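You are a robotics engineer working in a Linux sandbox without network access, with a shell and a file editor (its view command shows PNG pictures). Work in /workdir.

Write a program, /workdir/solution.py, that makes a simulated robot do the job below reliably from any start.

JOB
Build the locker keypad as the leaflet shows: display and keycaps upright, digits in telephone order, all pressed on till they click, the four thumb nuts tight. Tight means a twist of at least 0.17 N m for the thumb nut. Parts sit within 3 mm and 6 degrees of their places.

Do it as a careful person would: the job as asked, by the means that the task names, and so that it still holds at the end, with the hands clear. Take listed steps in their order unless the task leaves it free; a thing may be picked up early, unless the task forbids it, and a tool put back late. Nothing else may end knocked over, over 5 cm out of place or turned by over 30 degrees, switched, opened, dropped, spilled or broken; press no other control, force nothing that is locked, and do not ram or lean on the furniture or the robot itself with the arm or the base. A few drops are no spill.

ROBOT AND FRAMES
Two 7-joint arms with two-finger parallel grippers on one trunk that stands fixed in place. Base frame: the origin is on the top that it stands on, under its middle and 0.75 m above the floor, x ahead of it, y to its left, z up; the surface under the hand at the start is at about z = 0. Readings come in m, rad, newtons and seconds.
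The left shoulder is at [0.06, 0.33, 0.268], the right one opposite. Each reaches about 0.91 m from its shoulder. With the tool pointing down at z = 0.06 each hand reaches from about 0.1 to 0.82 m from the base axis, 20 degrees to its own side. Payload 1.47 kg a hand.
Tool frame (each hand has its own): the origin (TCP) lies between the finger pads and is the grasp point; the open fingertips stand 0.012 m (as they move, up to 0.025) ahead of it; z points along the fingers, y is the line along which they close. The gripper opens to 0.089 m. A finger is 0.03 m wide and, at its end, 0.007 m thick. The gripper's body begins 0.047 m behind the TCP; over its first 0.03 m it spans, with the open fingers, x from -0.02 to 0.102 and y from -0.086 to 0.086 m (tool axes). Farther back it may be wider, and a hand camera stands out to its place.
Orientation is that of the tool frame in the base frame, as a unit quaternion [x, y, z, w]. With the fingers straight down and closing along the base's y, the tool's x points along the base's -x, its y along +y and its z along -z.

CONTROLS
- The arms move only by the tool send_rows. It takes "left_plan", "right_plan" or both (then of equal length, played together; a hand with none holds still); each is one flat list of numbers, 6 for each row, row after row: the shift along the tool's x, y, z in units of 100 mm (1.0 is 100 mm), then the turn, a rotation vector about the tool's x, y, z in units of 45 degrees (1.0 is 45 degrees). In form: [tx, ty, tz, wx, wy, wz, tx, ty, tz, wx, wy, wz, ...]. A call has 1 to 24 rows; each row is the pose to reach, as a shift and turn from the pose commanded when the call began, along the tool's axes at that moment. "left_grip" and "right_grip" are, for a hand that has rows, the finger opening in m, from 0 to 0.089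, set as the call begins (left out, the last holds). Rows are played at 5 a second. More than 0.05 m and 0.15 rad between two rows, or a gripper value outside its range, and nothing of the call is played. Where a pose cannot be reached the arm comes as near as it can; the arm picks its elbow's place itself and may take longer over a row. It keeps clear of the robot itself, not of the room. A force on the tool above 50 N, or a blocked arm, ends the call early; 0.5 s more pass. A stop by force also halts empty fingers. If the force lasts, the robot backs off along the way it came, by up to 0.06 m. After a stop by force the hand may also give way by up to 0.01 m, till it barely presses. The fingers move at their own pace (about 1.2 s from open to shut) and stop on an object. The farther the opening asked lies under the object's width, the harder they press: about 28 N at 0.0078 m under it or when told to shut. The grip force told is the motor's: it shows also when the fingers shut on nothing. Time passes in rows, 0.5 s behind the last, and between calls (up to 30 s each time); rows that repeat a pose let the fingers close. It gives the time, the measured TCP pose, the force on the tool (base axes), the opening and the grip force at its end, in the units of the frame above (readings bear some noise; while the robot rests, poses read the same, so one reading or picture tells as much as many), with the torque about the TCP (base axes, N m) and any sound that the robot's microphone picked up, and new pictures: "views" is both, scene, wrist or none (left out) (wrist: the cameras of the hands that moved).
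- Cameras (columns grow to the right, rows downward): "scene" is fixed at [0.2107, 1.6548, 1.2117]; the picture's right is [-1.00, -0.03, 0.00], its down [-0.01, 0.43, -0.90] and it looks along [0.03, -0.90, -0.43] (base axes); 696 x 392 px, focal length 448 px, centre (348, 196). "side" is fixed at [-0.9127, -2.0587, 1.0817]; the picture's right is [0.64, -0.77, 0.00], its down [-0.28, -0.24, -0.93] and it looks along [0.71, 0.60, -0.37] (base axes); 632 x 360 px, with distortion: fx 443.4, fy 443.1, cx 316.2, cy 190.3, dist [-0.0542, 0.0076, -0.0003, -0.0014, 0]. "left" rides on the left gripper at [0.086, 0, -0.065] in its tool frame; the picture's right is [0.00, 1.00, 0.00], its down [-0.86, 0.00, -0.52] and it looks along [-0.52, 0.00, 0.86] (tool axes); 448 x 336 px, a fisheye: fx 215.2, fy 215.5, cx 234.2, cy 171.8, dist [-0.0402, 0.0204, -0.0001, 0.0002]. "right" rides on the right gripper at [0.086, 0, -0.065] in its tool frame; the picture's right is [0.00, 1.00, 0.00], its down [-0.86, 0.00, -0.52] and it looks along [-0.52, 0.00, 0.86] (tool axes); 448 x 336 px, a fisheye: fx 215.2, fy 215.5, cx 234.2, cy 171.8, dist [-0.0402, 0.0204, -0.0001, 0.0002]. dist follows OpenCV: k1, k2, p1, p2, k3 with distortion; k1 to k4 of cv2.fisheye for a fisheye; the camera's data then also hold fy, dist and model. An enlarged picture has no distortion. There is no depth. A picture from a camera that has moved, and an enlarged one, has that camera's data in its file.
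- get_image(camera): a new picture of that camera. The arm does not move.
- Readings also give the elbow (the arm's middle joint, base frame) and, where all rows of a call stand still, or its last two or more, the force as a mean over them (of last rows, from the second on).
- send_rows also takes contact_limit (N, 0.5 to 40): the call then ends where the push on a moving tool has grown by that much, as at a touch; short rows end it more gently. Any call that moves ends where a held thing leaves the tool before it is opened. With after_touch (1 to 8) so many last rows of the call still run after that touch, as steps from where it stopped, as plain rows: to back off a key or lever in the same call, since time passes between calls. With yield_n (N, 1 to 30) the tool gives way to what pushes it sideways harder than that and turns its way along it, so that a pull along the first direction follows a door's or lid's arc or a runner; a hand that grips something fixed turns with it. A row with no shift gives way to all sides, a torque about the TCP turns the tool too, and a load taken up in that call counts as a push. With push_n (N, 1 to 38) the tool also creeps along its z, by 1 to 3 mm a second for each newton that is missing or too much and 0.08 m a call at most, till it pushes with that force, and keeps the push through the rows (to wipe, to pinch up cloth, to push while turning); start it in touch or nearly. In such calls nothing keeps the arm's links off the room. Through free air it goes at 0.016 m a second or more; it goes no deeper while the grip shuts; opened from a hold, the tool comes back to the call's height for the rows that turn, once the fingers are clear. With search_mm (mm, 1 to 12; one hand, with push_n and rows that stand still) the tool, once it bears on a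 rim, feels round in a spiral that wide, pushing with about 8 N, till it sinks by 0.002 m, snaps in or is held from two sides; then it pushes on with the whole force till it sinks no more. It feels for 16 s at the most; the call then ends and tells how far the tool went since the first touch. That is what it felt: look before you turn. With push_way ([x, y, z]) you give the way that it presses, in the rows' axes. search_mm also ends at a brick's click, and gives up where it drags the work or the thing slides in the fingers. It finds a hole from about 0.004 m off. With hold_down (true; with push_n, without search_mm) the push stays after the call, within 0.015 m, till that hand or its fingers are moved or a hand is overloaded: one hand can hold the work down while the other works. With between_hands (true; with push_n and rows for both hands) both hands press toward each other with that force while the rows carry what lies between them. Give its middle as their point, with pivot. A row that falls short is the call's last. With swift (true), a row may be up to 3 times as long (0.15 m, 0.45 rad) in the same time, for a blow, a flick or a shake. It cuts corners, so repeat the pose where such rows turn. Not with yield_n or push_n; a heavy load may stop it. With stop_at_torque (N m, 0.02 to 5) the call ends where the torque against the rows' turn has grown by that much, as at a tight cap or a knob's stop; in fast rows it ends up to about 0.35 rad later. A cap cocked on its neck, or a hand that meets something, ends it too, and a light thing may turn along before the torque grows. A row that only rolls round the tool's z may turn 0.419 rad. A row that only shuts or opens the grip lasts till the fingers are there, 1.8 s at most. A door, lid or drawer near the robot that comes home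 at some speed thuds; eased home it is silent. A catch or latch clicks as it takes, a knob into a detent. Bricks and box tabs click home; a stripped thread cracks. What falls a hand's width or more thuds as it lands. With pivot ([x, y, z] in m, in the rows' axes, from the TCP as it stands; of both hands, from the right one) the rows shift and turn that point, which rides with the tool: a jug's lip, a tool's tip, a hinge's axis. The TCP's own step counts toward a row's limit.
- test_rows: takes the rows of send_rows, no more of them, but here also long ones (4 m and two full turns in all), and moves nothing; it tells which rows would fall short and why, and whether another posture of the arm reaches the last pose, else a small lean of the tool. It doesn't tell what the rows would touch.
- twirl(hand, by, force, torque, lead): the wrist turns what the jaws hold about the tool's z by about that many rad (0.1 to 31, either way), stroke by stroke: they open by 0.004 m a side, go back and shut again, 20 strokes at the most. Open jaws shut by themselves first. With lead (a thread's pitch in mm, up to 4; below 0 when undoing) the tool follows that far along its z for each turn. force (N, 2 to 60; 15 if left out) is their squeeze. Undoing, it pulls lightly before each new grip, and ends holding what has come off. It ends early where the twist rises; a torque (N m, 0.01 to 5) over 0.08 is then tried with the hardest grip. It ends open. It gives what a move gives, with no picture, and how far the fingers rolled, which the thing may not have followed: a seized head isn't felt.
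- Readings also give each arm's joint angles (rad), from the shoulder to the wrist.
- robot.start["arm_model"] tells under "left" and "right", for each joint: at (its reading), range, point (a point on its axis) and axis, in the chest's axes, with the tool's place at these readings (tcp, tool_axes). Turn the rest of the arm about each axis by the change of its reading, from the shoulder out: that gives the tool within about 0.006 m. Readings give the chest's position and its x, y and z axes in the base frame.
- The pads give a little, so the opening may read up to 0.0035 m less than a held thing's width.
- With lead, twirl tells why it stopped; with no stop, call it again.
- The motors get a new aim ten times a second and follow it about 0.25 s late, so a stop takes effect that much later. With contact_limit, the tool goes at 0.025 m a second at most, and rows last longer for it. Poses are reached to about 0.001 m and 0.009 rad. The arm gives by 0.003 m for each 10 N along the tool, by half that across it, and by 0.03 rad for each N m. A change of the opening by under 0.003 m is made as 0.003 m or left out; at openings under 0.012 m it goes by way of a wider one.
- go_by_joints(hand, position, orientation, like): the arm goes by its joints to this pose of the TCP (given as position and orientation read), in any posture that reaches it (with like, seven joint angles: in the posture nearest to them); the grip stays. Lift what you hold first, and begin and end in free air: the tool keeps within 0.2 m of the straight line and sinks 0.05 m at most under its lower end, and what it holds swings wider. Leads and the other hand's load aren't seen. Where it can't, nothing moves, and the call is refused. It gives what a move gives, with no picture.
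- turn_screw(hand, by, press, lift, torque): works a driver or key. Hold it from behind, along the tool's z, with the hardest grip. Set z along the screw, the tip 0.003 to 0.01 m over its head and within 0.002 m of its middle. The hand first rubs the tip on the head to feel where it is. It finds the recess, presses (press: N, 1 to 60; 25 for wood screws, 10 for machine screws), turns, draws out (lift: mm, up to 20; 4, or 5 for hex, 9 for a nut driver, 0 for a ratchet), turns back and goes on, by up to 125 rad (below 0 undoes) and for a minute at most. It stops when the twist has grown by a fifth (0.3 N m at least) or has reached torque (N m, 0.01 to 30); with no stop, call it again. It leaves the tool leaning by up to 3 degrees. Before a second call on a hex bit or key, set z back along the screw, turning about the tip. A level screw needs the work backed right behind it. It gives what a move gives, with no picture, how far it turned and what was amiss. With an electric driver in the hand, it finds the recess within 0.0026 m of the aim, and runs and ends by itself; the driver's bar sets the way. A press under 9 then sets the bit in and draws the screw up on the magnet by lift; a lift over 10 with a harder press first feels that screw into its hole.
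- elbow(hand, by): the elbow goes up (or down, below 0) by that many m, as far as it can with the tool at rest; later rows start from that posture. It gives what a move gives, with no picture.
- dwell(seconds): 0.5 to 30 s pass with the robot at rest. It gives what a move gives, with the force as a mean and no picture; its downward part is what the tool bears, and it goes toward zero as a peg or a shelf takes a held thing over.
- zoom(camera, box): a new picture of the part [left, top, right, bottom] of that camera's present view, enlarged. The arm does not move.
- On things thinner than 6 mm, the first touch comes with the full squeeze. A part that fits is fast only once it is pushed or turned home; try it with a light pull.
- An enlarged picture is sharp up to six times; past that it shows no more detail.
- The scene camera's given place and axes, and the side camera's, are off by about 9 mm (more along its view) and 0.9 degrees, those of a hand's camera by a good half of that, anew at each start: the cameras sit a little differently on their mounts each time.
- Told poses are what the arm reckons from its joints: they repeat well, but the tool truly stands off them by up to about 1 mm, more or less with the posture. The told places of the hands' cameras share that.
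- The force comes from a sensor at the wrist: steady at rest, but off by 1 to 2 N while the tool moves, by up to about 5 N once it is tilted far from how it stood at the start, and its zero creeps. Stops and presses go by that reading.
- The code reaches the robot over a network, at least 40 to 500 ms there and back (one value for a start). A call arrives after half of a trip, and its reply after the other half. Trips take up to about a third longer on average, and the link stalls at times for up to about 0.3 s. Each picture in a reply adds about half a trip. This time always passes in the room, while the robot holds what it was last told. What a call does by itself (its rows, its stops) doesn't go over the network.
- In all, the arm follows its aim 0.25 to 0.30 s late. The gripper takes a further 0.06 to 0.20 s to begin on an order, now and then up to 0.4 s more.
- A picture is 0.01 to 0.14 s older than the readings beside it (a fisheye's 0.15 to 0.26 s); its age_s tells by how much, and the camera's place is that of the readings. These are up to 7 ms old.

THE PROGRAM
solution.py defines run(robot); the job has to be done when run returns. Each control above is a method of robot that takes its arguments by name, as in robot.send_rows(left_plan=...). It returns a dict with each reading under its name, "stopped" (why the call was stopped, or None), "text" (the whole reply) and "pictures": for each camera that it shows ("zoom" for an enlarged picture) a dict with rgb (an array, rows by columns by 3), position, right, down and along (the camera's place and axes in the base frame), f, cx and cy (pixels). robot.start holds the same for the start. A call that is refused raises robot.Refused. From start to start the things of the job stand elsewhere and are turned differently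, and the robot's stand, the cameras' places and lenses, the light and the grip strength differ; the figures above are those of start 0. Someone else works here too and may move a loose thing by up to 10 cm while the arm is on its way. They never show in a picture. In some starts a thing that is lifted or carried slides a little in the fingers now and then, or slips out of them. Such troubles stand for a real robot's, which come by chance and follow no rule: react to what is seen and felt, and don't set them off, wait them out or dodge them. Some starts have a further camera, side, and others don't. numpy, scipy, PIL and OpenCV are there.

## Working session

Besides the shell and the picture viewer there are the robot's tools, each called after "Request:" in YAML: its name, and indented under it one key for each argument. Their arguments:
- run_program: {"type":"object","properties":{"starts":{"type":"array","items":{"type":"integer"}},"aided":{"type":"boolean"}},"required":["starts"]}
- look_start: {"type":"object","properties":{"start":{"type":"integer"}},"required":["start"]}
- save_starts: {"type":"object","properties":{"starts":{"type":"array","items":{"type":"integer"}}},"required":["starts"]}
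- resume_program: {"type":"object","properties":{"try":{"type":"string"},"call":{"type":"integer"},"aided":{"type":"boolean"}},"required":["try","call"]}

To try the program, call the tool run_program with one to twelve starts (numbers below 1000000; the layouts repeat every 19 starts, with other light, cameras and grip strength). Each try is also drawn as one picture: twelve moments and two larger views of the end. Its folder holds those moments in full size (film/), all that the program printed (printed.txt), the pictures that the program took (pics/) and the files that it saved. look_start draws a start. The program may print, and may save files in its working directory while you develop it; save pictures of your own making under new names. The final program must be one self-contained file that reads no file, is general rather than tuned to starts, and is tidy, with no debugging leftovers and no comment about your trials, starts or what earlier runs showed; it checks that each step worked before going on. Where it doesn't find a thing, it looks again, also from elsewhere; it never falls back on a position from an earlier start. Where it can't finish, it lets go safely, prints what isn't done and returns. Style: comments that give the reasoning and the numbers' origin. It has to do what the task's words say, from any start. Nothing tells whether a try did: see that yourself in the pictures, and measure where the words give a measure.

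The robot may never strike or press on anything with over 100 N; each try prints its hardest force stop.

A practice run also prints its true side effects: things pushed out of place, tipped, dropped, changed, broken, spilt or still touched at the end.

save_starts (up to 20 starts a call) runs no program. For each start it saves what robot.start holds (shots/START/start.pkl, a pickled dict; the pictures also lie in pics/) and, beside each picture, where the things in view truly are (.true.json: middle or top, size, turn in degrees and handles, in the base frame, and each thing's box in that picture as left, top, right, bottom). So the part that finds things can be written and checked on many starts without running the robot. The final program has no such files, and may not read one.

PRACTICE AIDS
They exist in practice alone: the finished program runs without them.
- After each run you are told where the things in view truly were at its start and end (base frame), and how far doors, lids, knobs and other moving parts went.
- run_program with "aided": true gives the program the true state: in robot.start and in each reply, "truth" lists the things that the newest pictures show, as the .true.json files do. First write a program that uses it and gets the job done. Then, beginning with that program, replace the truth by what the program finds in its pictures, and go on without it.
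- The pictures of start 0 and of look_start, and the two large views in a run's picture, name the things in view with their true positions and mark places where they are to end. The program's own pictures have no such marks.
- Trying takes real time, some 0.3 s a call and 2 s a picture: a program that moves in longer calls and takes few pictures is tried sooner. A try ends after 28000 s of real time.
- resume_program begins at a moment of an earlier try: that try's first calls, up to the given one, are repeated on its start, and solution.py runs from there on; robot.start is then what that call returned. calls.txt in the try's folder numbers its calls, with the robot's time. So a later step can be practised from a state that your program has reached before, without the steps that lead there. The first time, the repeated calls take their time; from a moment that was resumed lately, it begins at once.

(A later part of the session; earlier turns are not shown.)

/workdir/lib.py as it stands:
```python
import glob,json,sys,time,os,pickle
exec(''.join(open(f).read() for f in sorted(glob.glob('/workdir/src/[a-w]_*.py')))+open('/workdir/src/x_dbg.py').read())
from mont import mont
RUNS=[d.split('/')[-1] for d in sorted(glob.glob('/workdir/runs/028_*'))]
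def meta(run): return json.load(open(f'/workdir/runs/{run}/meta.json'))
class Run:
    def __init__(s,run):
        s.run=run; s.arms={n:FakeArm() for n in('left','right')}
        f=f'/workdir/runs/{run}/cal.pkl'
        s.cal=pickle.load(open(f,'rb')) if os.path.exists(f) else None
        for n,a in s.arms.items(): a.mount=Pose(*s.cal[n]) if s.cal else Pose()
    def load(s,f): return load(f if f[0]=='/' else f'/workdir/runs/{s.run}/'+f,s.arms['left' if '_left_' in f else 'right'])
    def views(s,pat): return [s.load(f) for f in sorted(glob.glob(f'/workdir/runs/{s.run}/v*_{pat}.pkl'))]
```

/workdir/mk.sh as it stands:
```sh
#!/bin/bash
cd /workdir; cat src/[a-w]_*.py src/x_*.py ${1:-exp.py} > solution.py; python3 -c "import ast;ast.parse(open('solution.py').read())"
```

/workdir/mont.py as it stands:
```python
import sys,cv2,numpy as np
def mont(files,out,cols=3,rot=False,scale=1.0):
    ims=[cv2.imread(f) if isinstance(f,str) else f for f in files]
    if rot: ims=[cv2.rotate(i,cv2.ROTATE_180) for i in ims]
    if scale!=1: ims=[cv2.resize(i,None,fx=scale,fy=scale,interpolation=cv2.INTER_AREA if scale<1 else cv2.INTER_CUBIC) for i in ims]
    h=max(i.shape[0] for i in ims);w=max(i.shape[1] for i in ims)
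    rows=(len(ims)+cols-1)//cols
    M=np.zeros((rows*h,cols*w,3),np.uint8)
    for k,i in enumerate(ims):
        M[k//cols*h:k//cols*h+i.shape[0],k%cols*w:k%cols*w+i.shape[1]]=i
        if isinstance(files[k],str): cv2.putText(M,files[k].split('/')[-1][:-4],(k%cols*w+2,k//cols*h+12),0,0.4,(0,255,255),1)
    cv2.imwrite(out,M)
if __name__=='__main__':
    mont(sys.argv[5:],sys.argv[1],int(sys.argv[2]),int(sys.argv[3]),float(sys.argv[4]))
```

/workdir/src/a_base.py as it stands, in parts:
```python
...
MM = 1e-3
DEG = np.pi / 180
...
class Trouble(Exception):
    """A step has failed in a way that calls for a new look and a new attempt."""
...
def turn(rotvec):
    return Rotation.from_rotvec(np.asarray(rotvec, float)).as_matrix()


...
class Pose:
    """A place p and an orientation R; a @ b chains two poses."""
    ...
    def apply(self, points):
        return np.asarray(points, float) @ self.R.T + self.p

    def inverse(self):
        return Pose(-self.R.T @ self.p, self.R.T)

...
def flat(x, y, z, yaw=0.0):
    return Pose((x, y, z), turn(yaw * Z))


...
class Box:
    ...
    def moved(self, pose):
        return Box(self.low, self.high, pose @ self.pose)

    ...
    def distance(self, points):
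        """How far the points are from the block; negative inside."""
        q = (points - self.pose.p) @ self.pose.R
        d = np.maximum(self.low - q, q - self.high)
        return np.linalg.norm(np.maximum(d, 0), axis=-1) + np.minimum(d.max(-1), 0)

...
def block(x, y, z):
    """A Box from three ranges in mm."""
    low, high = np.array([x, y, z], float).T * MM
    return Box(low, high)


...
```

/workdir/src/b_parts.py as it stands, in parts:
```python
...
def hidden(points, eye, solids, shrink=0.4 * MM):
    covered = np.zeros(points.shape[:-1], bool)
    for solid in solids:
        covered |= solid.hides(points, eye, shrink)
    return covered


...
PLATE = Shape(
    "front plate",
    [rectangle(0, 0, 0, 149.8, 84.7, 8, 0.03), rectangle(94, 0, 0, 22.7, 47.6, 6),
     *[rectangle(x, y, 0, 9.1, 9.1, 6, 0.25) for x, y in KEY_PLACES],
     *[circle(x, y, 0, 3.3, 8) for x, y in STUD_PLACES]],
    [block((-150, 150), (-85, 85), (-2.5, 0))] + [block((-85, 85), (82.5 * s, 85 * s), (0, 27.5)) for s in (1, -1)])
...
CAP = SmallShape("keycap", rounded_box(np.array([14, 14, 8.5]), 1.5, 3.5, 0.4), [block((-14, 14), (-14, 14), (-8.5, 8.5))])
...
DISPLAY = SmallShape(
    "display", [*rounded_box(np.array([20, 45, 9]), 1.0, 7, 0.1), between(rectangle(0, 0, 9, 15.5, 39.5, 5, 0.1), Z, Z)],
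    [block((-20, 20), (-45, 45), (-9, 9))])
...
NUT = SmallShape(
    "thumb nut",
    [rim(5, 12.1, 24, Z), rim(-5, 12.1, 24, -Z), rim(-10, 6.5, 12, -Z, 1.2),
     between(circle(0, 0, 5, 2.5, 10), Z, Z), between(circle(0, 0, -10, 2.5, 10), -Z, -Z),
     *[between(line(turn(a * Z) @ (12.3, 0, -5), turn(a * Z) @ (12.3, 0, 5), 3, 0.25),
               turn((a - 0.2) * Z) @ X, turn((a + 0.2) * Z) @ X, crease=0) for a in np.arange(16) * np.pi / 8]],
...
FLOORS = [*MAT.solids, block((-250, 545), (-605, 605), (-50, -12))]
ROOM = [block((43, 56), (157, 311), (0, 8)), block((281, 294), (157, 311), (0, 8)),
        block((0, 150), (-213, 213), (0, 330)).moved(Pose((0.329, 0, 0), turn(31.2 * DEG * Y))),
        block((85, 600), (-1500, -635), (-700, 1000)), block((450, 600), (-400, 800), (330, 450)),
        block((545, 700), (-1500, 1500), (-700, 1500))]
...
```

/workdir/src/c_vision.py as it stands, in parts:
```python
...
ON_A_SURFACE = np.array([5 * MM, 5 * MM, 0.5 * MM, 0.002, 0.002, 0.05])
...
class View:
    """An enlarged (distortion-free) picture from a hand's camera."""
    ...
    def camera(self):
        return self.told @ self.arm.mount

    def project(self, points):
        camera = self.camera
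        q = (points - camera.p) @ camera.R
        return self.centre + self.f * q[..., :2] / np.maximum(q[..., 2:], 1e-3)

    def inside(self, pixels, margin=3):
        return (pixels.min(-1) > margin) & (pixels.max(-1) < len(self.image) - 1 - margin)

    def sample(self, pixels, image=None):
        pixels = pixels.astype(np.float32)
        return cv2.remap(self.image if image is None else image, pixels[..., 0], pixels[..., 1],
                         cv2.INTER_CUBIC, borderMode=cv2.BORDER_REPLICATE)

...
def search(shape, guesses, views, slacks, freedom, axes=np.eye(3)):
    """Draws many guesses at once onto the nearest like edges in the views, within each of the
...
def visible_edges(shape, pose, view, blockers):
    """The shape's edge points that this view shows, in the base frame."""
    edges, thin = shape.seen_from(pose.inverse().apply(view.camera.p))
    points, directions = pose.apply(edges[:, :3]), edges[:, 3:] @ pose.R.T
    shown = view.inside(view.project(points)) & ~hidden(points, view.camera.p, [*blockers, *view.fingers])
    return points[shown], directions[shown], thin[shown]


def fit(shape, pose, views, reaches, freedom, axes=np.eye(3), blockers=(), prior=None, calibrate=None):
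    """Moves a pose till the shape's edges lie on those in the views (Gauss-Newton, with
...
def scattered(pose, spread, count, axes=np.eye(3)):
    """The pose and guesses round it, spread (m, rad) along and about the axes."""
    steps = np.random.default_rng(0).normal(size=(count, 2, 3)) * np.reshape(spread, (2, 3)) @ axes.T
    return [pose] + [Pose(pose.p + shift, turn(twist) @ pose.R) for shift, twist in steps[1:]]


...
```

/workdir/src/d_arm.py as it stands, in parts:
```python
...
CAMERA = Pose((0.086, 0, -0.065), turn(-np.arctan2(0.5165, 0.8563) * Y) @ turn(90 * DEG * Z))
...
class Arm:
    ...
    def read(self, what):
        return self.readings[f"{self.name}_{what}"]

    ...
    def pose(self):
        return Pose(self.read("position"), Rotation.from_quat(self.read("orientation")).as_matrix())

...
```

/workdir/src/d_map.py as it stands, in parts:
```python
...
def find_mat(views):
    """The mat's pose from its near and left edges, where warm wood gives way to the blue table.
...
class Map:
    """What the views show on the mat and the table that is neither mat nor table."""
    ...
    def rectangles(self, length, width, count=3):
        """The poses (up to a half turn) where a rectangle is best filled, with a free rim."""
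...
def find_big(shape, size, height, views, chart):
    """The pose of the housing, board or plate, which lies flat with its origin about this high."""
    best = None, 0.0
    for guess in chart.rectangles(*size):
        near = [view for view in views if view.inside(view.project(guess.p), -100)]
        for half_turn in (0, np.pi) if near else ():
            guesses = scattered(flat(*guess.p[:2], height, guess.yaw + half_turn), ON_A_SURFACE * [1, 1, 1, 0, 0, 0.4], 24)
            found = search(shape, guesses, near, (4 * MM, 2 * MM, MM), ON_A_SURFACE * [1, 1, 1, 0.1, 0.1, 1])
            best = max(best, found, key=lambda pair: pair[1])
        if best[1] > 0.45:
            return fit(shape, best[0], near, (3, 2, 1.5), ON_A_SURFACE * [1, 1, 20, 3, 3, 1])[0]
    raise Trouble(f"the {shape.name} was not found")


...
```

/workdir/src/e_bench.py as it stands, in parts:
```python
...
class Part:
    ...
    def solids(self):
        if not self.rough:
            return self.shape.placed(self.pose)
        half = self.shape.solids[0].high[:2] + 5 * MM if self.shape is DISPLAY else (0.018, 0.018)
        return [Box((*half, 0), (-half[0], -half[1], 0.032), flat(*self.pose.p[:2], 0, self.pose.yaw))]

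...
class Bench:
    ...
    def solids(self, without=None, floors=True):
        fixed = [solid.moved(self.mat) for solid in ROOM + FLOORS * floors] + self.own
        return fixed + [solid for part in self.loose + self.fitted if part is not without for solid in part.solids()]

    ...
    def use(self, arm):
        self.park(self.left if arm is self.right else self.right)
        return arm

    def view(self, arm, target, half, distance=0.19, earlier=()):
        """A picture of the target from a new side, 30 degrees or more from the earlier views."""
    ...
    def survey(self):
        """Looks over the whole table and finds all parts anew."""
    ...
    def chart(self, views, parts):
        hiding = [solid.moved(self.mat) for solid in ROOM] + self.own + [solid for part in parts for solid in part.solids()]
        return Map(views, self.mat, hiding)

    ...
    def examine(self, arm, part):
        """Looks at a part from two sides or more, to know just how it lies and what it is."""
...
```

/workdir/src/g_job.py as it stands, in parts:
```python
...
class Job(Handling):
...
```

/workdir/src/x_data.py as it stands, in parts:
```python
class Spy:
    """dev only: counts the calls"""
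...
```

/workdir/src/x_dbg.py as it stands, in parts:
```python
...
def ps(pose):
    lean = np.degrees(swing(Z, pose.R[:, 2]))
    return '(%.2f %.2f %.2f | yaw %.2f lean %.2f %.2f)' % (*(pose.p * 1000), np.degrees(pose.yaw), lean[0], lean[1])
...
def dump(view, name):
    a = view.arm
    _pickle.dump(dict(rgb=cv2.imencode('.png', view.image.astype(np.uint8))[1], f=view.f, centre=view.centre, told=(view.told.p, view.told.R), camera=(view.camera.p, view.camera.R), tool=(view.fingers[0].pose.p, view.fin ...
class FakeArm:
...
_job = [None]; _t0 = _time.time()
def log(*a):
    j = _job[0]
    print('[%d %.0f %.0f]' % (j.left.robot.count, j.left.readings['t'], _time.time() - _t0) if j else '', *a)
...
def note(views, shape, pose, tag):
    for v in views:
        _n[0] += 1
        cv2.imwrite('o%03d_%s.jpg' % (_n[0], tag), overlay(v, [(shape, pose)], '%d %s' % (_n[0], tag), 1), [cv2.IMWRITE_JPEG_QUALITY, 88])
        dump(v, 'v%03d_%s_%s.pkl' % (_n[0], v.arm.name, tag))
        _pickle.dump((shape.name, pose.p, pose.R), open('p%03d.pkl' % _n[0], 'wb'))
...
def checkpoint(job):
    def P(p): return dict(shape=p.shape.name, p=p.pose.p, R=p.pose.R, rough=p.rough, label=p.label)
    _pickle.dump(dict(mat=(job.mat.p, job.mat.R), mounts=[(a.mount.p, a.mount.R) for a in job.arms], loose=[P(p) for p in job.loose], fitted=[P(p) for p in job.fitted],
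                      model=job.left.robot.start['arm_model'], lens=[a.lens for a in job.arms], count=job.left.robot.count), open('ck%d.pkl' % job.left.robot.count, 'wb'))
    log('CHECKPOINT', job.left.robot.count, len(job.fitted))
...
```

View /workdir/v/m.jpg

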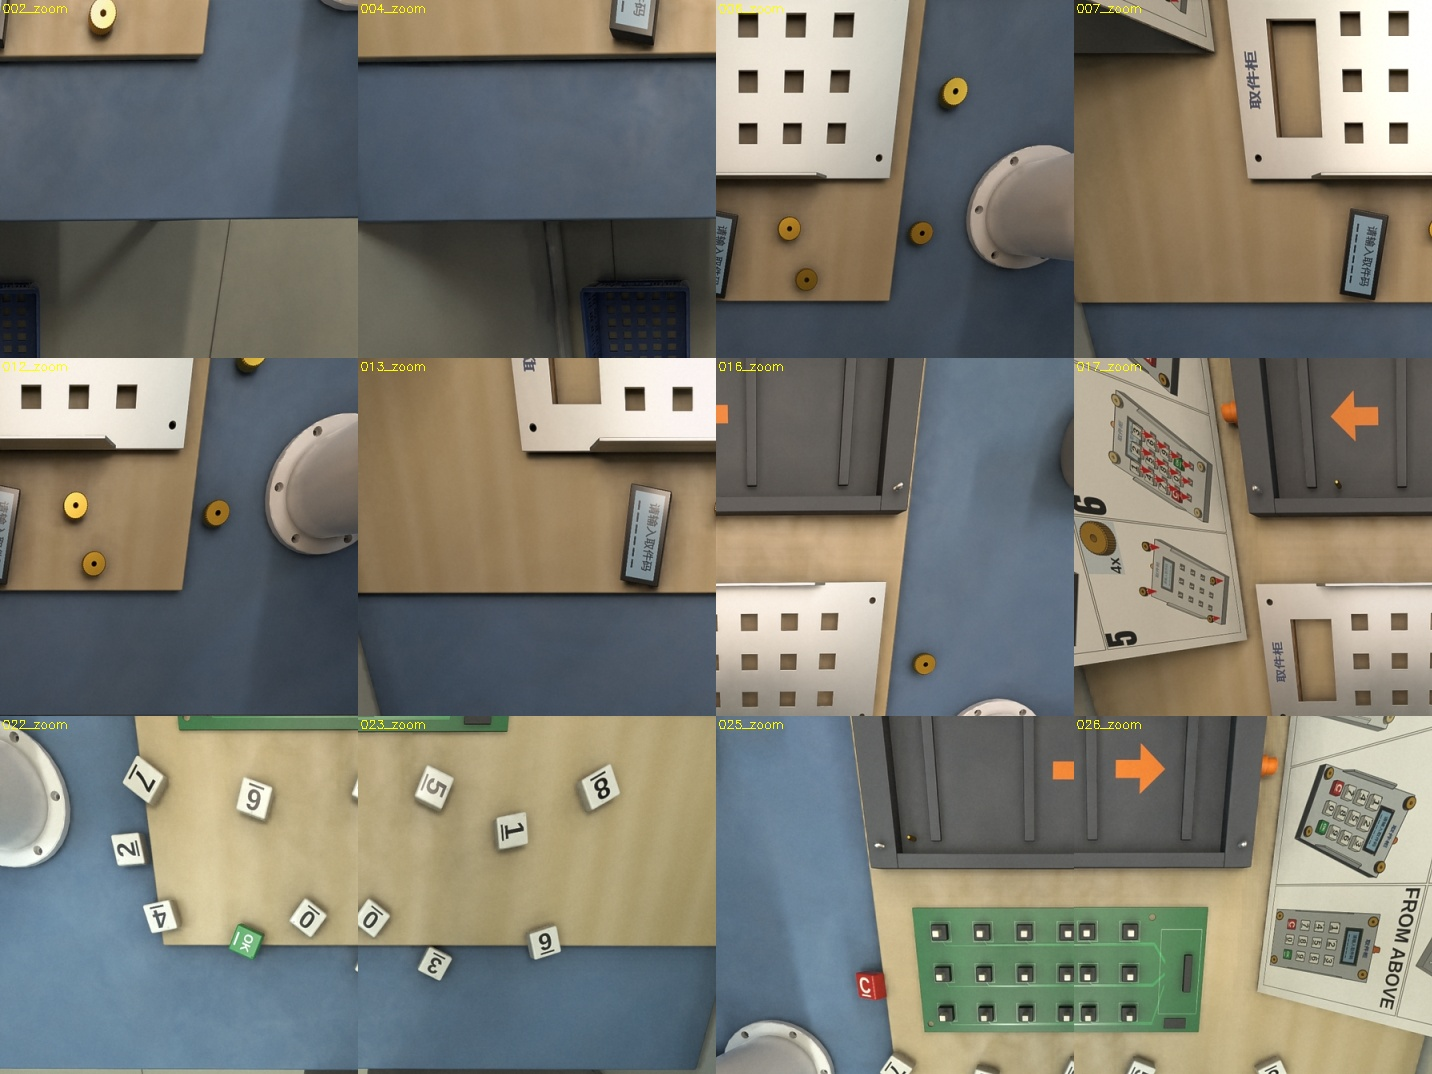

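```bash
cd /workdir && cat >> lib.py <<'E'

def pic(path, arm, opening=0.04):
    """a View from a run's pics folder"""
    d = json.load(open(path[:-4] + '.json')); d['rgb'] = cv2.imread(path)[:, :, ::-1]
    told = Pose(d['position'], Rotation.from_matrix(np.c_[d['right'], d['down'], d['along']]).as_matrix())
    arm.pose, arm.opening = told @ CAMERA.inverse(), opening
    v = View(d, arm); v.name = path.split('/')[-1]; v.tool = arm.pose
    return v
def fake(mount=None):
    a = FakeArm(); a.mount = mount or Pose(); return a
def zooms(run): return sorted(glob.glob(f'/workdir/runs/{run}/pics/*_zoom.png'))
E
cat > t13.py <<'E'
from lib import *
z=zooms('029_start7'); L=fake()
vs=[pic(f,L) for f in z[:8]]
mat=find_mat(vs[:4]); print(ps(mat))
ch=Map(vs[4:],mat,[s.moved(mat) for s in ROOM])
cv2.imwrite('v/m.png',cv2.resize(ch.odd*255,None,fx=2,fy=2))
for g in ch.rectangles(.3,.17):
    print(ps(g))
    near=[v for v in vs[4:] if v.inside(v.project(g.p),-100)]
    for h in (0,np.pi):
        gs=scattered(flat(*g.p[:2],0.0225,g.yaw+h),ON_A_SURFACE*[1,1,1,0,0,.4],24)
        if near:
            p,s=search(PLATE,gs,near,(4*MM,2*MM,MM),ON_A_SURFACE*[1,1,1,.1,.1,1]); print('  ',len(near),ps(p),s)
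E
python3 t13.py
```

```text
(202.81 -24.21 12.08 | yaw 0.24 lean 0.04 -0.01)
(409.83 208.67 14.27 | yaw 0.00 lean 0.00 0.00)
   4 (417.29 212.32 22.77 | yaw -0.05 lean 0.00 0.00) 0.43528535998142387
   4 (409.48 210.75 27.14 | yaw -179.79 lean 0.00 0.00) 0.38651623559387854
(297.83 208.19 14.24 | yaw 0.00 lean 0.00 0.00)
   4 (285.14 210.24 26.76 | yaw 0.11 lean 0.00 -0.00) 0.26553888149441246
   4 (295.49 210.01 26.09 | yaw -179.81 lean 0.00 -0.00) 0.24047236688792956
(378.83 -27.47 14.11 | yaw 0.00 lean 0.00 0.00)
   2 (375.11 -28.03 22.21 | yaw 0.20 lean -0.00 0.00) 0.32430875509406865
   2 (375.41 -28.17 21.46 | yaw -179.77 lean -0.00 0.00) 0.26699579117451677[ WARN:0@3.182] global loadsave.cpp:1063 imwrite_ Unsupported depth image for selected encoder is fallbacked to CV_8U.
```

View /workdir/v/m.png

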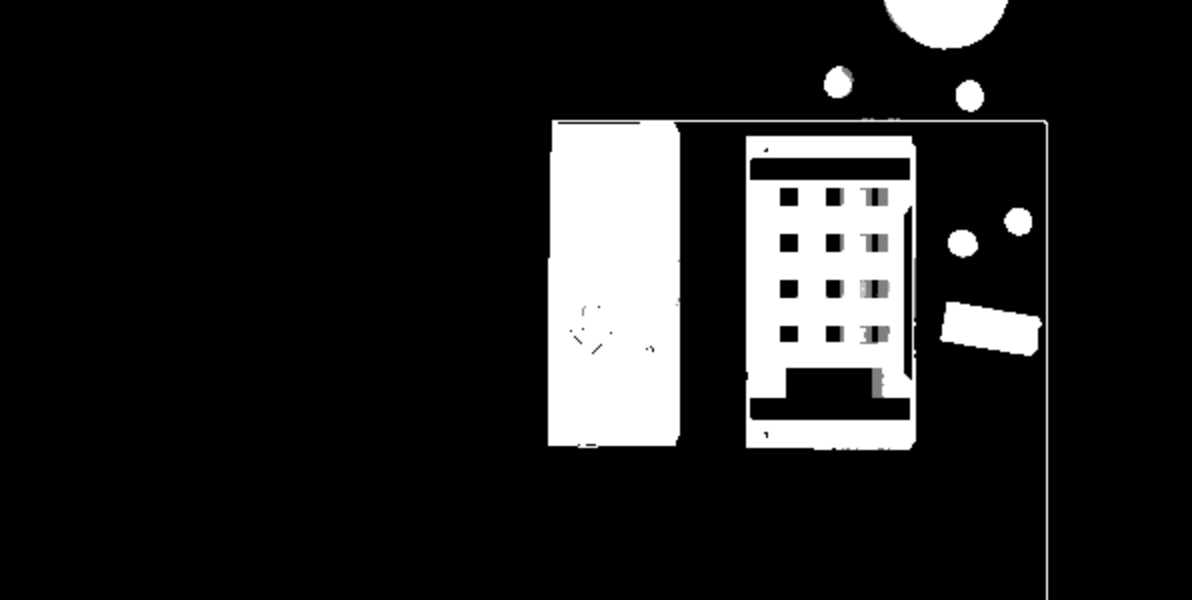

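```bash
cd /workdir && python3 - <<'E'
import re
def sub(f,a,b,n=1):
    s=open(f).read(); assert a in s,(f,a); open(f,'w').write(s.replace(a,b) if n==0 else s.replace(a,b,n))
sub('src/b_parts.py','''ROOM = [block((43, 56), (157, 311), (0, 8)), block((281, 294), (157, 311), (0, 8)),
        block((0, 150)''','''BATTENS = [block((43, 56), (157, 311), (0, 8)), block((281, 294), (157, 311), (0, 8))]
ROOM = [block((0, 150)''')
sub('src/e_bench.py','for solid in ROOM + FLOORS * floors]','for solid in ROOM + BATTENS + FLOORS * floors]')
sub('src/e_bench.py','''        hiding = [solid.moved(self.mat) for solid in ROOM] + self.own + [solid for part in parts for solid in part.solids()]
        return Map(views, self.mat, hiding)''','''        """A map that leaves out the fixed things and these parts. The battens lie under the plate."""
        hiding = [solid.moved(self.mat) for solid in (ROOM + BATTENS if parts else ROOM)] + self.own
        return Map(views, self.mat, hiding + [solid for part in parts for solid in part.solids()])''')
sub('src/d_map.py','''    best = None, 0.0
    for guess in chart.rectangles(*size):
        near = [view for view in views if view.inside(view.project(guess.p), -100)]
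        for half_turn in (0, np.pi) if near else ():
            guesses = scattered(flat(*guess.p[:2], height, guess.yaw + half_turn), ON_A_SURFACE * [1, 1, 1, 0, 0, 0.4], 24)
            found = search(shape, guesses, near, (4 * MM, 2 * MM, MM), ON_A_SURFACE * [1, 1, 1, 0.1, 0.1, 1])
            best = max(best, found, key=lambda pair: pair[1])
        if best[1] > 0.45:
            return fit(shape, best[0], near, (3, 2, 1.5), ON_A_SURFACE * [1, 1, 20, 3, 3, 1])[0]
    raise Trouble(f"the {shape.name} was not found")
''','''    best, share = None, 0.0
    for rectangle_pose in chart.rectangles(*size):
        near = [view for view in views if view.inside(view.project(rectangle_pose.p), -100)]
        for half_turn in (0, np.pi) if near else ():
            guess = flat(*rectangle_pose.p[:2], height, rectangle_pose.yaw + half_turn)
            guesses = scattered(guess, ON_A_SURFACE * [2, 1, 1, 0, 0, 0.4], 30, guess.R)
            found = search(shape, guesses, near, (4 * MM, 2 * MM, MM), ON_A_SURFACE * [1, 1, 1, 0.1, 0.1, 1])
            best, share = max((best, share), found, key=lambda pair: pair[1])
        log('find big', shape.name, ps(best), round(share, 2))
        if share > 0.6:
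            break
    # The wrong part, or the right one a row of keys off, meets up to 0.44 of the edges.
    if share < 0.5:
        raise Trouble(f"the {shape.name} was not found")
    return fit(shape, best, views, (3, 2, 1.5), ON_A_SURFACE * [1, 1, 20, 3, 3, 1])[0]
''')
sub('src/c_vision.py','''    shown = view.inside(view.project(points)) & ~hidden(points, view.camera.p, [*blockers, *view.fingers])
''','''    shown = view.inside(view.project(points)) & ~hidden(points, view.camera.p, [*blockers, *view.fingers])
    # Next to a pad the light fades, and the shade's border would be taken for the edge.
    shown &= np.min([finger.distance(points) for finger in view.fingers], 0) > 3 * MM
''')
E
cat > sub.py <<'E'
def sub(f,a,b,n=1):
    f='/workdir/'+f
    s=open(f).read(); assert a in s,(f,a); open(f,'w').write(s.replace(a,b) if n==0 else s.replace(a,b,n))
E
cat > exp2.py <<'E'


def run(robot):
    import sys; sys.stdout = open('log.txt', 'w', buffering=1)
    robot = Spy(robot)
    job = _job[0] = Job(robot)
    try:
        job.survey()
        log('survey', ps(job.mat), [(p.shape.name[0], (p.pose.p[:2] * 1000).round().tolist()) for p in job.loose + job.fitted[:1]])
        checkpoint(job)
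        for shape, arm in ((CAP, job.right), (DISPLAY, job.left), (NUT, job.left)):
            job.use(arm)
            for k, part in enumerate([p for p in job.loose if p.shape is shape][:12 if shape is CAP else 2]):
                try:
                    views = job.examine(arm, part)
                    more = []
                    for _ in range(4):
                        more.append(job.view(arm, part.pose.p, 0.06 if shape is DISPLAY else 0.027, 0.16, more))
                    note(more, part.outline, part.pose, 'close%s%d_%s' % (shape.name[0], k, part.label))
                except Trouble as t:
                    log('TROUBLE', t)
    except Exception:
        import traceback; traceback.print_exc(file=sys.stdout)
E
./mk.sh exp2.py
```

```text
(no output)
```

Request:
run_program:
  starts: [7,0,4]

```text
start 7: the program ran to its end; ended at 404 s after 248 calls; force stops 0; side effects: none; picture: runs/030_start7/film.png
truly, at the start (base frame, m): grey keypad housing middle [0.37, -0.02, 0.032], turned -90.0 degrees; green circuit board middle [0.36, -0.21, 0.025], turned -90.0 degrees; front plate middle [0.37, 0.215, 0.035], turned -90.0 degrees; display middle [0.404, 0.376, 0.021], turned 80.0 degrees; thumb nut middle [0.301, 0.403, 0.02], turned -160.0 degrees; thumb nut middle [0.322, 0.349, 0.02], turned 109.0 degrees; thumb nut middle [0.162, 0.221, 0.008], turned -110.0 degrees; thumb nut middle [0.175, 0.354, 0.008], turned -17.0 degrees; one keycap middle [0.489, -0.361, 0.02], turned -79.0 degrees; two keycap middle [0.179, -0.377, 0.008], turned 95.0 degrees; three keycap middle [0.422, -0.489, 0.008], turned 154.0 degrees; four keycap middle [0.207, -0.44, 0.02], turned -169.0 degrees; five keycap middle [0.414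, -0.325, 0.02], turned -113.0 degrees; six keycap middle [0.307, -0.335, 0.02], turned 162.0 degrees; seven keycap middle [0.207, -0.32, 0.02], turned -127.0 degrees; eight keycap middle [0.566, -0.325, 0.02], turned -151.0 degrees
truly, at the end (base frame, m): grey keypad housing middle [0.37, -0.02, 0.032], turned -90.0 degrees; green circuit board middle [0.36, -0.21, 0.025], turned -90.0 degrees; front plate middle [0.37, 0.215, 0.035], turned -90.0 degrees; display middle [0.404, 0.376, 0.021], turned 80.0 degrees; thumb nut middle [0.301, 0.403, 0.02], turned -160.0 degrees; thumb nut middle [0.322, 0.349, 0.02], turned 109.0 degrees; thumb nut middle [0.162, 0.221, 0.008], turned -110.0 degrees; thumb nut middle [0.175, 0.354, 0.008], turned -17.0 degrees; one keycap middle [0.489, -0.361, 0.02], turned -79.0 degrees; two keycap middle [0.179, -0.377, 0.008], turned 95.0 degrees; three keycap middle [0.422, -0.489, 0.008], turned 154.0 degrees; four keycap middle [0.207, -0.44, 0.02], turned -169.0 degrees; five keycap middle [0.414, -0.325, 0.02], turned -113.0 degrees; six keycap middle [0.307, -0.335, 0.02], turned 162.0 degrees; seven keycap middle [0.207, -0.32, 0.02], turned -127.0 degrees; eight keycap middle [0.566, -0.325, 0.02], turned -151.0 degrees

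start 0: the program ran to its end; ended at 384 s after 246 calls; force stops 0; side effects: none; picture: runs/030_start0/film.png
truly, at the start (base frame, m): grey keypad housing middle [0.331, -0.008, 0.032], turned 83.0 degrees; green circuit board middle [0.36, -0.21, 0.025], turned -90.0 degrees; front plate middle [0.37, 0.215, 0.035], turned -90.0 degrees; display middle [0.541, 0.369, 0.021], turned -131.0 degrees; thumb nut middle [0.183, 0.449, 0.008], turned 80.0 degrees; thumb nut middle [0.258, 0.369, 0.02], turned 10.0 degrees; thumb nut middle [0.344, 0.328, 0.02], turned 161.0 degrees; thumb nut middle [0.333, 0.429, 0.02], turned -45.0 degrees; one keycap middle [0.373, -0.412, 0.02], turned -75.0 degrees; two keycap middle [0.229, -0.49, 0.014], turned 40.0 degrees; three keycap middle [0.539, -0.465, 0.02], turned -111.0 degrees; four keycap middle [0.188, -0.181, 0.015], turned -85.0 degrees; five keycap middle [0.534, -0.397, 0.02], turned -163.0 degrees; six keycap middle [0.311, -0.443, 0.02], turned -4.0 degrees; seven keycap middle [0.21, -0.435, 0.02], turned 119.0 degrees; eight keycap middle [0.544, -0.311, 0.02], turned 40.0 degrees
truly, at the end (base frame, m): grey keypad housing middle [0.331, -0.008, 0.032], turned 83.0 degrees; green circuit board middle [0.36, -0.21, 0.025], turned -90.0 degrees; front plate middle [0.37, 0.215, 0.035], turned -90.0 degrees; display middle [0.541, 0.369, 0.021], turned -131.0 degrees; thumb nut middle [0.183, 0.449, 0.008], turned 80.0 degrees; thumb nut middle [0.258, 0.369, 0.02], turned 10.0 degrees; thumb nut middle [0.344, 0.328, 0.02], turned 161.0 degrees; thumb nut middle [0.333, 0.429, 0.02], turned -45.0 degrees; one keycap middle [0.373, -0.412, 0.02], turned -75.0 degrees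; two keycap middle [0.229, -0.49, 0.014], turned 40.0 degrees; three keycap middle [0.539, -0.465, 0.02], turned -111.0 degrees; four keycap middle [0.188, -0.181, 0.015], turned -85.0 degrees; five keycap middle [0.534, -0.397, 0.02], turned -163.0 degrees; six keycap middle [0.311, -0.443, 0.02], turned -4.0 degrees; seven keycap middle [0.21, -0.435, 0.02], turned 119.0 degrees; eight keycap middle [0.544, -0.311, 0.02], turned 40.0 degrees

start 4: the program ran to its end; ended at 38 s after 21 calls; force stops 0; side effects: none; picture: runs/030_start4/film.png
truly, at the start (base frame, m): grey keypad housing middle [0.37, 0.18, 0.032], turned -90.0 degrees; green circuit board middle [0.36, -0.01, 0.025], turned -90.0 degrees; front plate middle [0.37, 0.415, 0.035], turned -90.0 degrees; display middle [0.568, 0.569, 0.021], turned -83.0 degrees; thumb nut middle [0.164, 0.27, 0.008], turned -168.0 degrees; thumb nut middle [0.178, 0.415, 0.008], turned -132.0 degrees; thumb nut middle [0.174, 0.487, 0.008], turned -70.0 degrees; thumb nut middle [0.162, 0.599, 0.008], turned -96.0 degrees; one keycap middle [0.535, -0.125, 0.02], turned 155.0 degrees; two keycap middle [0.224, -0.203, 0.02], turned 116.0 degrees; three keycap middle [0.36, -0.252, 0.02], turned 44.0 degrees; four keycap middle [0.184, -0.042, 0.015], turned -44.0 degrees; five keycap middle [0.512, -0.191, 0.02], turned 145.0 degrees; six keycap middle [0.171, -0.179, 0.008], turned 95.0 degrees; seven keycap middle [0.275, -0.288, 0.008], turned 175.0 degrees; eight keycap middle [0.547, -0.285, 0.014], turned 170.0 degrees
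truly, at the end (base frame, m): grey keypad housing middle [0.37, 0.18, 0.032], turned -90.0 degrees; green circuit board middle [0.36, -0.01, 0.025], turned -90.0 degrees; front plate middle [0.37, 0.415, 0.035], turned -90.0 degrees; display middle [0.568, 0.569, 0.021], turned -83.0 degrees; thumb nut middle [0.164, 0.27, 0.008], turned -168.0 degrees; thumb nut middle [0.178, 0.415, 0.008], turned -132.0 degrees; thumb nut middle [0.174, 0.487, 0.008], turned -70.0 degrees; thumb nut middle [0.162, 0.599, 0.008], turned -96.0 degrees; one keycap middle [0.535, -0.125, 0.02], turned 155.0 degrees; two keycap middle [0.224, -0.203, 0.02], turned 116.0 degrees; three keycap middle [0.36, -0.252, 0.02], turned 44.0 degrees; four keycap middle [0.184, -0.042, 0.015], turned -44.0 degrees; five keycap middle [0.512, -0.191, 0.02], turned 145.0 degrees; six keycap middle [0.171, -0.179, 0.008], turned 95.0 degrees; seven keycap middle [0.275, -0.288, 0.008], turned 175.0 degrees; eight keycap middle [0.547, -0.285, 0.014], turned 170.0 degrees
```

```bash
cd /workdir; for s in 7 0 4; do echo == $s; cut -c1-420 runs/030_start$s/log.txt; done; cat runs/030_start4/calls.txt | tr '\n' ';'
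```

```text
== 7
[8 13 23]    elbow
[22 29 54] find big circuit board (355.46 -213.54 19.81 | yaw -0.11 lean -0.00 -0.00) 0.7
[33 52 94] find big front plate (373.59 210.86 30.40 | yaw 0.21 lean -0.00 -0.00) 0.81
[45 82 150] find big housing (360.58 220.29 13.80 | yaw -179.82 lean -0.00 0.00) 0.21
[45 82 150] find big housing (361.70 -20.85 10.86 | yaw 0.13 lean -0.00 -0.00) 0.82
[45 82 152] find big circuit board (359.89 -210.74 13.70 | yaw 0.23 lean -0.00 0.00) 0.73
[45 82 153] find big front plate (369.30 214.58 21.84 | yaw 0.17 lean -0.00 -0.00) 0.82
[45 82 162] survey (200.83 -21.12 12.06 | yaw 0.09 lean 0.03 -0.01) [('c', [360.0, -211.0]), ('f', [369.0, 214.0]), ('d', [403.0, 375.0]), ('k', [187.0, -225.0]), ('k', [183.0, -377.0]), ('k', [290.0, -467.0]), ('k', [423.0, -487.0]), ('k', [537.0, -467.0]), ('k', [571.0, -323.0]), ('k', [202.0, -442.0]), ('k', [492.0, -359.0]), ('k', [201.0, -319.0]), ('k', [415.0, -323.0]), ('k', [305.0, -334.0]), ('k', [355.0, -44
[45 82 162] CHECKPOINT 45 1
[51 115 204] examine keycap (186.70 -223.98 13.38 | yaw 179.86 lean 0.70 -33.57) 0.74 2
[51 115 204]    read C 0.83 (186.70 -223.98 13.38 | yaw 89.86 lean 0.70 -33.57)
[66 142 255] examine keycap (178.78 -378.13 7.16 | yaw 4.78 lean -0.31 1.71) 0.78 2
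[66 142 255]    read 2 0.93 (178.78 -378.13 7.16 | yaw -175.22 lean -0.31 1.71)
[73 152 274]    elbow
[74 154 275] TROUBLE the right arm has no free way
[79 159 287] examine keycap (291.11 -465.96 18.92 | yaw 65.10 lean -0.50 0.12) 0.76 2
[79 159 287]    read K 0.65 (291.11 -465.96 18.92 | yaw -24.90 lean -0.50 0.12)
[81 162 293] examine keycap (291.78 -465.07 18.05 | yaw 65.21 lean -1.45 -0.42) 0.71 3
[81 162 294]    read K 0.71 (291.78 -465.07 18.05 | yaw -24.79 lean -1.45 -0.42)
[83 166 301] examine keycap (291.32 -465.76 18.64 | yaw 65.20 lean -1.02 -0.31) 0.71 4
[83 166 302]    read K 0.75 (291.32 -465.76 18.64 | yaw -24.80 lean -1.02 -0.31)
[95 184 334] examine keycap (422.81 -490.14 8.15 | yaw 63.46 lean -6.16 -12.08) 0.73 2
[95 184 334]    read 3 0.85 (422.81 -490.14 8.15 | yaw -116.54 lean -6.16 -12.08)
[107 199 365] examine keycap (533.71 -465.65 18.92 | yaw 17.82 lean -0.01 -0.07) 0.73 2
[107 199 365]    read 9 0.94 (533.71 -465.65 18.92 | yaw 107.82 lean -0.01 -0.07)
[119 214 394] examine keycap (566.64 -325.68 18.89 | yaw 29.29 lean -0.33 -0.42) 0.71 2
[119 214 394]    read 8 0.92 (566.64 -325.68 18.89 | yaw -60.71 lean -0.33 -0.42)
[131 233 435] examine keycap (207.30 -440.59 19.06 | yaw 11.69 lean -0.75 2.91) 0.69 2
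[131 233 435]    read 4 0.92 (207.30 -440.59 19.06 | yaw -78.31 lean -0.75 2.91)
[140 250 472]    elbow
[145 257 485] examine keycap (489.26 -362.35 19.44 | yaw 10.75 lean 0.24 -0.75) 0.72 2
[145 257 485]    read 1 0.93 (489.26 -362.35 19.44 | yaw 10.75 lean 0.24 -0.75)
[157 274 526] examine keycap (207.11 -320.34 18.26 | yaw 52.46 lean 2.94 3.38) 0.6 2
[157 274 526]    read 7 0.88 (207.11 -320.34 18.26 | yaw -37.54 lean 2.94 3.38)
[173 297 580] examine keycap (413.91 -325.09 19.17 | yaw 66.74 lean 1.02 -0.23) 0.74 2
[173 297 581]    read 5 0.91 (413.91 -325.09 19.17 | yaw -23.26 lean 1.02 -0.23)
[185 313 619] examine keycap (307.25 -335.64 18.53 | yaw 71.22 lean -0.15 2.16) 0.74 2
[185 313 619]    read 6 0.95 (307.25 -335.64 18.53 | yaw -108.78 lean -0.15 2.16)
[197 331 665] examine keycap (355.31 -441.31 18.87 | yaw 52.87 lean -0.52 -0.31) 0.75 2
[197 331 665]    read 0 0.91 (355.31 -441.31 18.87 | yaw -127.13 lean -0.52 -0.31)
[207 348 703]    elbow
[211 354 713] examine display (403.64 375.57 20.33 | yaw 170.18 lean 1.04 4.21) 0.7 2
[211 354 713]    read display 0.59 (403.64 375.57 20.33 | yaw 170.18 lean 1.04 4.21)
[224 372 749] examine thumb nut (161.30 220.43 8.69 | yaw 7.39 lean 0.48 2.08) 0.76 2
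[239 392 799]    elbow
[240 393 801] examine thumb nut (321.22 348.49 21.27 | yaw 15.32 lean -0.17 -0.47) 0.77 2
== 0
[9 14 24]    elbow
[23 29 54] find big circuit board (359.36 -206.60 15.96 | yaw 0.29 lean 0.00 -0.00) 0.69
[34 52 93] find big front plate (366.56 214.15 20.02 | yaw 0.15 lean -0.00 0.00) 0.78
[46 82 147] find big housing (357.28 218.38 7.83 | yaw -179.68 lean -0.00 -0.00) 0.22
[46 82 148] find big housing (338.90 -9.25 10.08 | yaw 172.59 lean -0.00 0.00) 0.75
[46 82 149] find big circuit board (360.20 -210.76 13.02 | yaw 0.02 lean -0.00 -0.00) 0.69
[46 82 151] find big front plate (369.21 215.13 22.29 | yaw 0.07 lean -0.00 0.00) 0.76
[46 82 161] survey (200.44 -20.77 11.70 | yaw 0.19 lean -0.08 0.06) [('c', [360.0, -211.0]), ('f', [369.0, 215.0]), ('d', [540.0, 369.0]), ('k', [230.0, -491.0]), ('k', [265.0, -314.0]), ('k', [184.0, -349.0]), ('k', [544.0, -467.0]), ('k', [187.0, -182.0]), ('k', [310.0, -444.0]), ('k', [549.0, -309.0]), ('k', [206.0, -436.0]), ('k', [449.0, -450.0]), ('k', [539.0, -397.0]), ('k', [374.0, -413.0]), ('k', [398.0, -32
[46 82 161] CHECKPOINT 46 1
[52 117 206] examine keycap (228.90 -490.75 12.46 | yaw -49.83 lean 19.38 17.20) 0.8 2
[52 117 207]    read 2 0.94 (228.90 -490.75 12.46 | yaw 130.17 lean 19.38 17.20)
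[68 137 246]    elbow
[69 139 248] examine keycap (265.65 -311.66 19.30 | yaw 22.38 lean 4.24 -1.03) 0.78 2
[69 139 248]    read C 0.86 (265.65 -311.66 19.30 | yaw 22.38 lean 4.24 -1.03)
[85 155 280]    elbow
[86 156 282] examine keycap (181.36 -348.83 6.86 | yaw -1.59 lean -0.45 1.48) 0.75 2
[86 156 282]    read K 0.64 (181.36 -348.83 6.86 | yaw -1.59 lean -0.45 1.48)
[89 161 291] examine keycap (181.50 -348.82 6.89 | yaw -1.68 lean -0.53 -0.45) 0.75 3
[89 161 292]    read K 0.66 (181.50 -348.82 6.89 | yaw -1.68 lean -0.53 -0.45)
[89 161 292] TROUBLE the right arm has no free way
[94 168 304] examine keycap (539.53 -465.54 19.25 | yaw 69.39 lean 1.34 -1.81) 0.75 2
[94 168 305]    read 3 0.93 (539.53 -465.54 19.25 | yaw -20.61 lean 1.34 -1.81)
[106 187 337]    elbow
[107 188 339] examine keycap (188.78 -181.42 13.79 | yaw -175.41 lean 2.60 -30.89) 0.72 2
[107 188 339]    read 4 0.87 (188.78 -181.42 13.79 | yaw 4.59 lean 2.60 -30.89)
[119 207 378]    elbow
[122 211 383] examine keycap (311.16 -443.42 17.86 | yaw 86.32 lean 2.13 1.85) 0.75 2
[122 211 383]    read 6 0.95 (311.16 -443.42 17.86 | yaw 86.32 lean 2.13 1.85)
[134 226 413] examine keycap (544.18 -311.63 18.71 | yaw 39.40 lean 0.89 1.21) 0.7 2
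[134 226 414]    read 8 0.94 (544.18 -311.63 18.71 | yaw 129.40 lean 0.89 1.21)
[144 241 449]    elbow
[147 244 457]    elbow
[148 246 458] examine keycap (210.77 -435.58 18.89 | yaw 29.41 lean 0.77 1.31) 0.73 2
[148 246 458]    read 7 0.82 (210.77 -435.58 18.89 | yaw -150.59 lean 0.77 1.31)
[162 263 492] examine keycap (446.15 -448.98 18.29 | yaw 82.07 lean -0.45 2.39) 0.79 2
[162 263 492]    read 0 0.94 (446.15 -448.98 18.29 | yaw 82.07 lean -0.45 2.39)
[174 282 537] examine keycap (534.55 -397.67 18.99 | yaw 16.82 lean 1.99 0.06) 0.75 2
[174 282 538]    read 5 0.94 (534.55 -397.67 18.99 | yaw -73.18 lean 1.99 0.06)
[186 297 575] examine keycap (373.18 -412.52 18.92 | yaw 14.96 lean 2.97 3.02) 0.69 2
[186 297 575]    read 1 0.85 (373.18 -412.52 18.92 | yaw 14.96 lean 2.97 3.02)
[198 313 613] examine keycap (396.74 -325.59 18.68 | yaw 4.98 lean -0.11 -3.46) 0.65 2
[198 313 613]    read 9 0.79 (396.74 -325.59 18.68 | yaw 4.98 lean -0.11 -3.46)
[211 332 661] examine display (540.06 369.04 20.15 | yaw 138.94 lean -1.42 -2.59) 0.72 2
[211 332 661]    read display 0.63 (540.06 369.04 20.15 | yaw -41.06 lean -1.42 -2.59)
[224 353 705] examine thumb nut (256.74 369.37 21.86 | yaw -0.17 lean 0.70 -1.49) 0.76 2
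[233 365 731]    elbow
[238 372 744] examine thumb nut (331.85 429.27 21.38 | yaw 0.89 lean 1.66 3.79) 0.71 2
== 4
[21 36 65] find big circuit board (360.19 -5.82 7.41 | yaw -0.06 lean 0.00 -0.01) 0.46
[21 36 66] find big circuit board (360.19 -5.82 7.41 | yaw -0.06 lean 0.00 -0.01) 0.46
[21 36 66] find big circuit board (360.19 -5.82 7.41 | yaw -0.06 lean 0.00 -0.01) 0.46
Traceback (most recent call last):
  File "solution.py", line 1665, in run
    job.survey()
    ~~~~~~~~~~^^
  File "solution.py", line 1060, in survey
    self.calibrate(self.right, BOARD, views[self.right])
    ~~~~~~~~~~~~~~^^^^^^^^^^^^^^^^^^^^^^^^^^^^^^^^^^^^^^
  File "solution.py", line 1089, in calibrate
    pose = find_big(shape, size, height, views, self.chart(views, []))
  File "solution.py", line 873, in find_big
    raise Trouble(f"the {shape.name} was not found")
<run_path>.Trouble: the circuit board was not found
1 5.0 s send_rows;2 5.5 s zoom;3 6.3 s zoom;4 9.6 s send_rows;5 10.1 s zoom;6 10.8 s zoom;7 15.7 s send_rows;8 19.0 s send_rows;9 19.5 s zoom;10 20.3 s zoom;11 23.8 s send_rows;12 24.3 s zoom;13 24.9 s zoom;14 25.8 s test_rows;15 28.7 s send_rows;16 30.9 s send_rows;17 31.6 s zoom;18 32.3 s zoom;19 35.8 s send_rows;20 36.3 s zoom;21 37.1 s zoom;
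```

```bash
cd /workdir && cat > t14.py <<'E'
from lib import *
import re
groups={}
for run in ('030_start7','030_start0'):
    for f in sorted(glob.glob(f'/workdir/runs/{run}/v*_closek*.pkl')):
        groups.setdefault((run,re.search(r'close(.*)\.pkl',f).group(1)),[]).append(f)
S=0.05
def rect(v,pose,h=16,dz=8.5,S=S):
    x,y=np.meshgrid(np.arange(h-S/2,-h,-S),np.arange(h-S/2,-h,-S),indexing='ij')
    return v.sample(v.project(pose.apply(np.dstack([x,y,np.full_like(x,dz)])*MM))).mean(2)
def hp(a,S): 
    a=np.log(a+6); a=cv2.GaussianBlur(a,(0,0),0.15/S)-cv2.GaussianBlur(a,(0,0),1.0/S); return a/a.std()
out={};ims=[]
for (run,tag),fs in groups.items():
    vs=[load(f) for f in fs]
    n,p,R=pickle.load(open(f'/workdir/runs/{run}/p'+fs[0].split('/')[-1][1:4]+'.pkl','rb')); pose=Pose(p,R)
    def P(q): return pose@Pose((0,0,q[0]*MM),turn([q[1]*DEG*5,q[2]*DEG*5,0]))
    def res(q):
        a=np.array([hp(rect(v,P(q),12,S=.15),.15) for v in vs]); return (a-a.mean(0)).ravel()
    best=min(([z,0,0] for z in np.arange(-1,3.1,.5)),key=lambda q:(res(q)**2).mean())
    r=least_squares(res,best,diff_step=None,x_scale=1,jac=lambda q:np.array([(res(q+.05*e)-res(q-.05*e))/.1 for e in np.eye(3)]).T,max_nfev=15)
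    q=P(r.x); print(run[-1],tag,ps(pose),'->',ps(q),round(2*r.cost/len(r.fun),3))
    out[run,tag]=(fs,q.p,q.R)
    if run[-1]=='7' or tag[-1]=='2': ims.append(cv2.cvtColor(cv2.normalize(np.mean([rect(v,q,S=.1) for v in vs],0),None,0,255,cv2.NORM_MINMAX).astype(np.uint8),cv2.COLOR_GRAY2BGR))
pickle.dump(out,open('glyph_poses.pkl','wb')); mont(ims,'v/m.png',4)
E
python3 t14.py
```

```text
7 k0_C (186.70 -223.98 13.38 | yaw 89.86 lean 0.70 -33.57) -> (186.85 -223.98 13.15 | yaw 89.93 lean 0.86 -29.94) 0.324
7 k2_K (291.32 -465.76 18.64 | yaw -24.80 lean -1.02 -0.31) -> (291.32 -465.77 18.55 | yaw -24.80 lean 0.04 -0.60) 0.318
7 k3_3 (422.81 -490.14 8.15 | yaw -116.54 lean -6.16 -12.08) -> (422.99 -490.23 7.30 | yaw -116.57 lean -5.29 -9.85) 0.475
7 k4_9 (533.71 -465.65 18.92 | yaw 107.82 lean -0.01 -0.07) -> (533.71 -465.65 19.48 | yaw 107.82 lean 0.21 0.25) 0.175
7 k5_8 (566.64 -325.68 18.89 | yaw -60.71 lean -0.33 -0.42) -> (566.63 -325.68 19.24 | yaw -60.71 lean 0.05 0.15) 0.216
7 k6_4 (207.30 -440.59 19.06 | yaw -78.31 lean -0.75 2.91) -> (207.32 -440.59 19.45 | yaw -78.36 lean 1.55 1.64) 0.243
7 k7_1 (489.26 -362.35 19.44 | yaw 10.75 lean 0.24 -0.75) -> (489.27 -362.35 18.87 | yaw 10.75 lean -0.04 -0.45) 0.367
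7 k8_7 (207.11 -320.34 18.26 | yaw -37.54 lean 2.94 3.38) -> (207.16 -320.38 19.06 | yaw -37.50 lean -0.09 1.46) 0.21
7 k9_5 (413.91 -325.09 19.17 | yaw -23.26 lean 1.02 -0.23) -> (413.91 -325.09 19.28 | yaw -23.26 lean -0.40 -0.11) 0.147
7 k10_6 (307.25 -335.64 18.53 | yaw -108.78 lean -0.15 2.16) -> (307.28 -335.64 19.22 | yaw -108.77 lean -0.70 0.45) 0.196
7 k11_0 (355.31 -441.31 18.87 | yaw -127.13 lean -0.52 -0.31) -> (355.31 -441.31 19.28 | yaw -127.13 lean -0.07 -0.01) 0.157
0 k0_2 (228.90 -490.75 12.46 | yaw 130.17 lean 19.38 17.20) -> (228.95 -490.81 12.63 | yaw 129.99 lean 20.64 17.27) 0.09
0 k1_C (265.65 -311.66 19.30 | yaw 22.38 lean 4.24 -1.03) -> (265.64 -311.69 19.64 | yaw 22.38 lean 1.02 -0.08) 0.198
0 k3_3 (539.53 -465.54 19.25 | yaw -20.61 lean 1.34 -1.81) -> (539.52 -465.54 19.33 | yaw -20.61 lean -0.16 -0.27) 0.027
0 k4_4 (188.78 -181.42 13.79 | yaw 4.59 lean 2.60 -30.89) -> (188.68 -181.43 13.96 | yaw 4.48 lean 2.40 -33.20) 0.21
0 k5_6 (311.16 -443.42 17.86 | yaw 86.32 lean 2.13 1.85) -> (311.20 -443.46 18.95 | yaw 86.32 lean 0.19 -0.08) 0.101
0 k6_8 (544.18 -311.63 18.71 | yaw 129.40 lean 0.89 1.21) -> (544.19 -311.64 19.29 | yaw 129.40 lean 0.19 0.19) 0.115
0 k7_7 (210.77 -435.58 18.89 | yaw -150.59 lean 0.77 1.31) -> (210.79 -435.58 19.52 | yaw -150.59 lean -0.64 -0.15) 0.165
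0 k8_0 (446.15 -448.98 18.29 | yaw 82.07 lean -0.45 2.39) -> (446.19 -448.98 19.32 | yaw 82.07 lean -0.15 1.38) 0.2
0 k9_5 (534.55 -397.67 18.99 | yaw -73.18 lean 1.99 0.06) -> (534.56 -397.69 19.57 | yaw -73.18 lean -0.01 -0.06) 0.109
0 k10_1 (373.18 -412.52 18.92 | yaw 14.96 lean 2.97 3.02) -> (373.20 -412.54 19.29 | yaw 14.98 lean 0.01 1.07) 0.081
0 k11_9 (396.74 -325.59 18.68 | yaw 4.98 lean -0.11 -3.46) -> (396.70 -325.59 19.37 | yaw 4.99 lean 0.10 -1.07) 0.116
```

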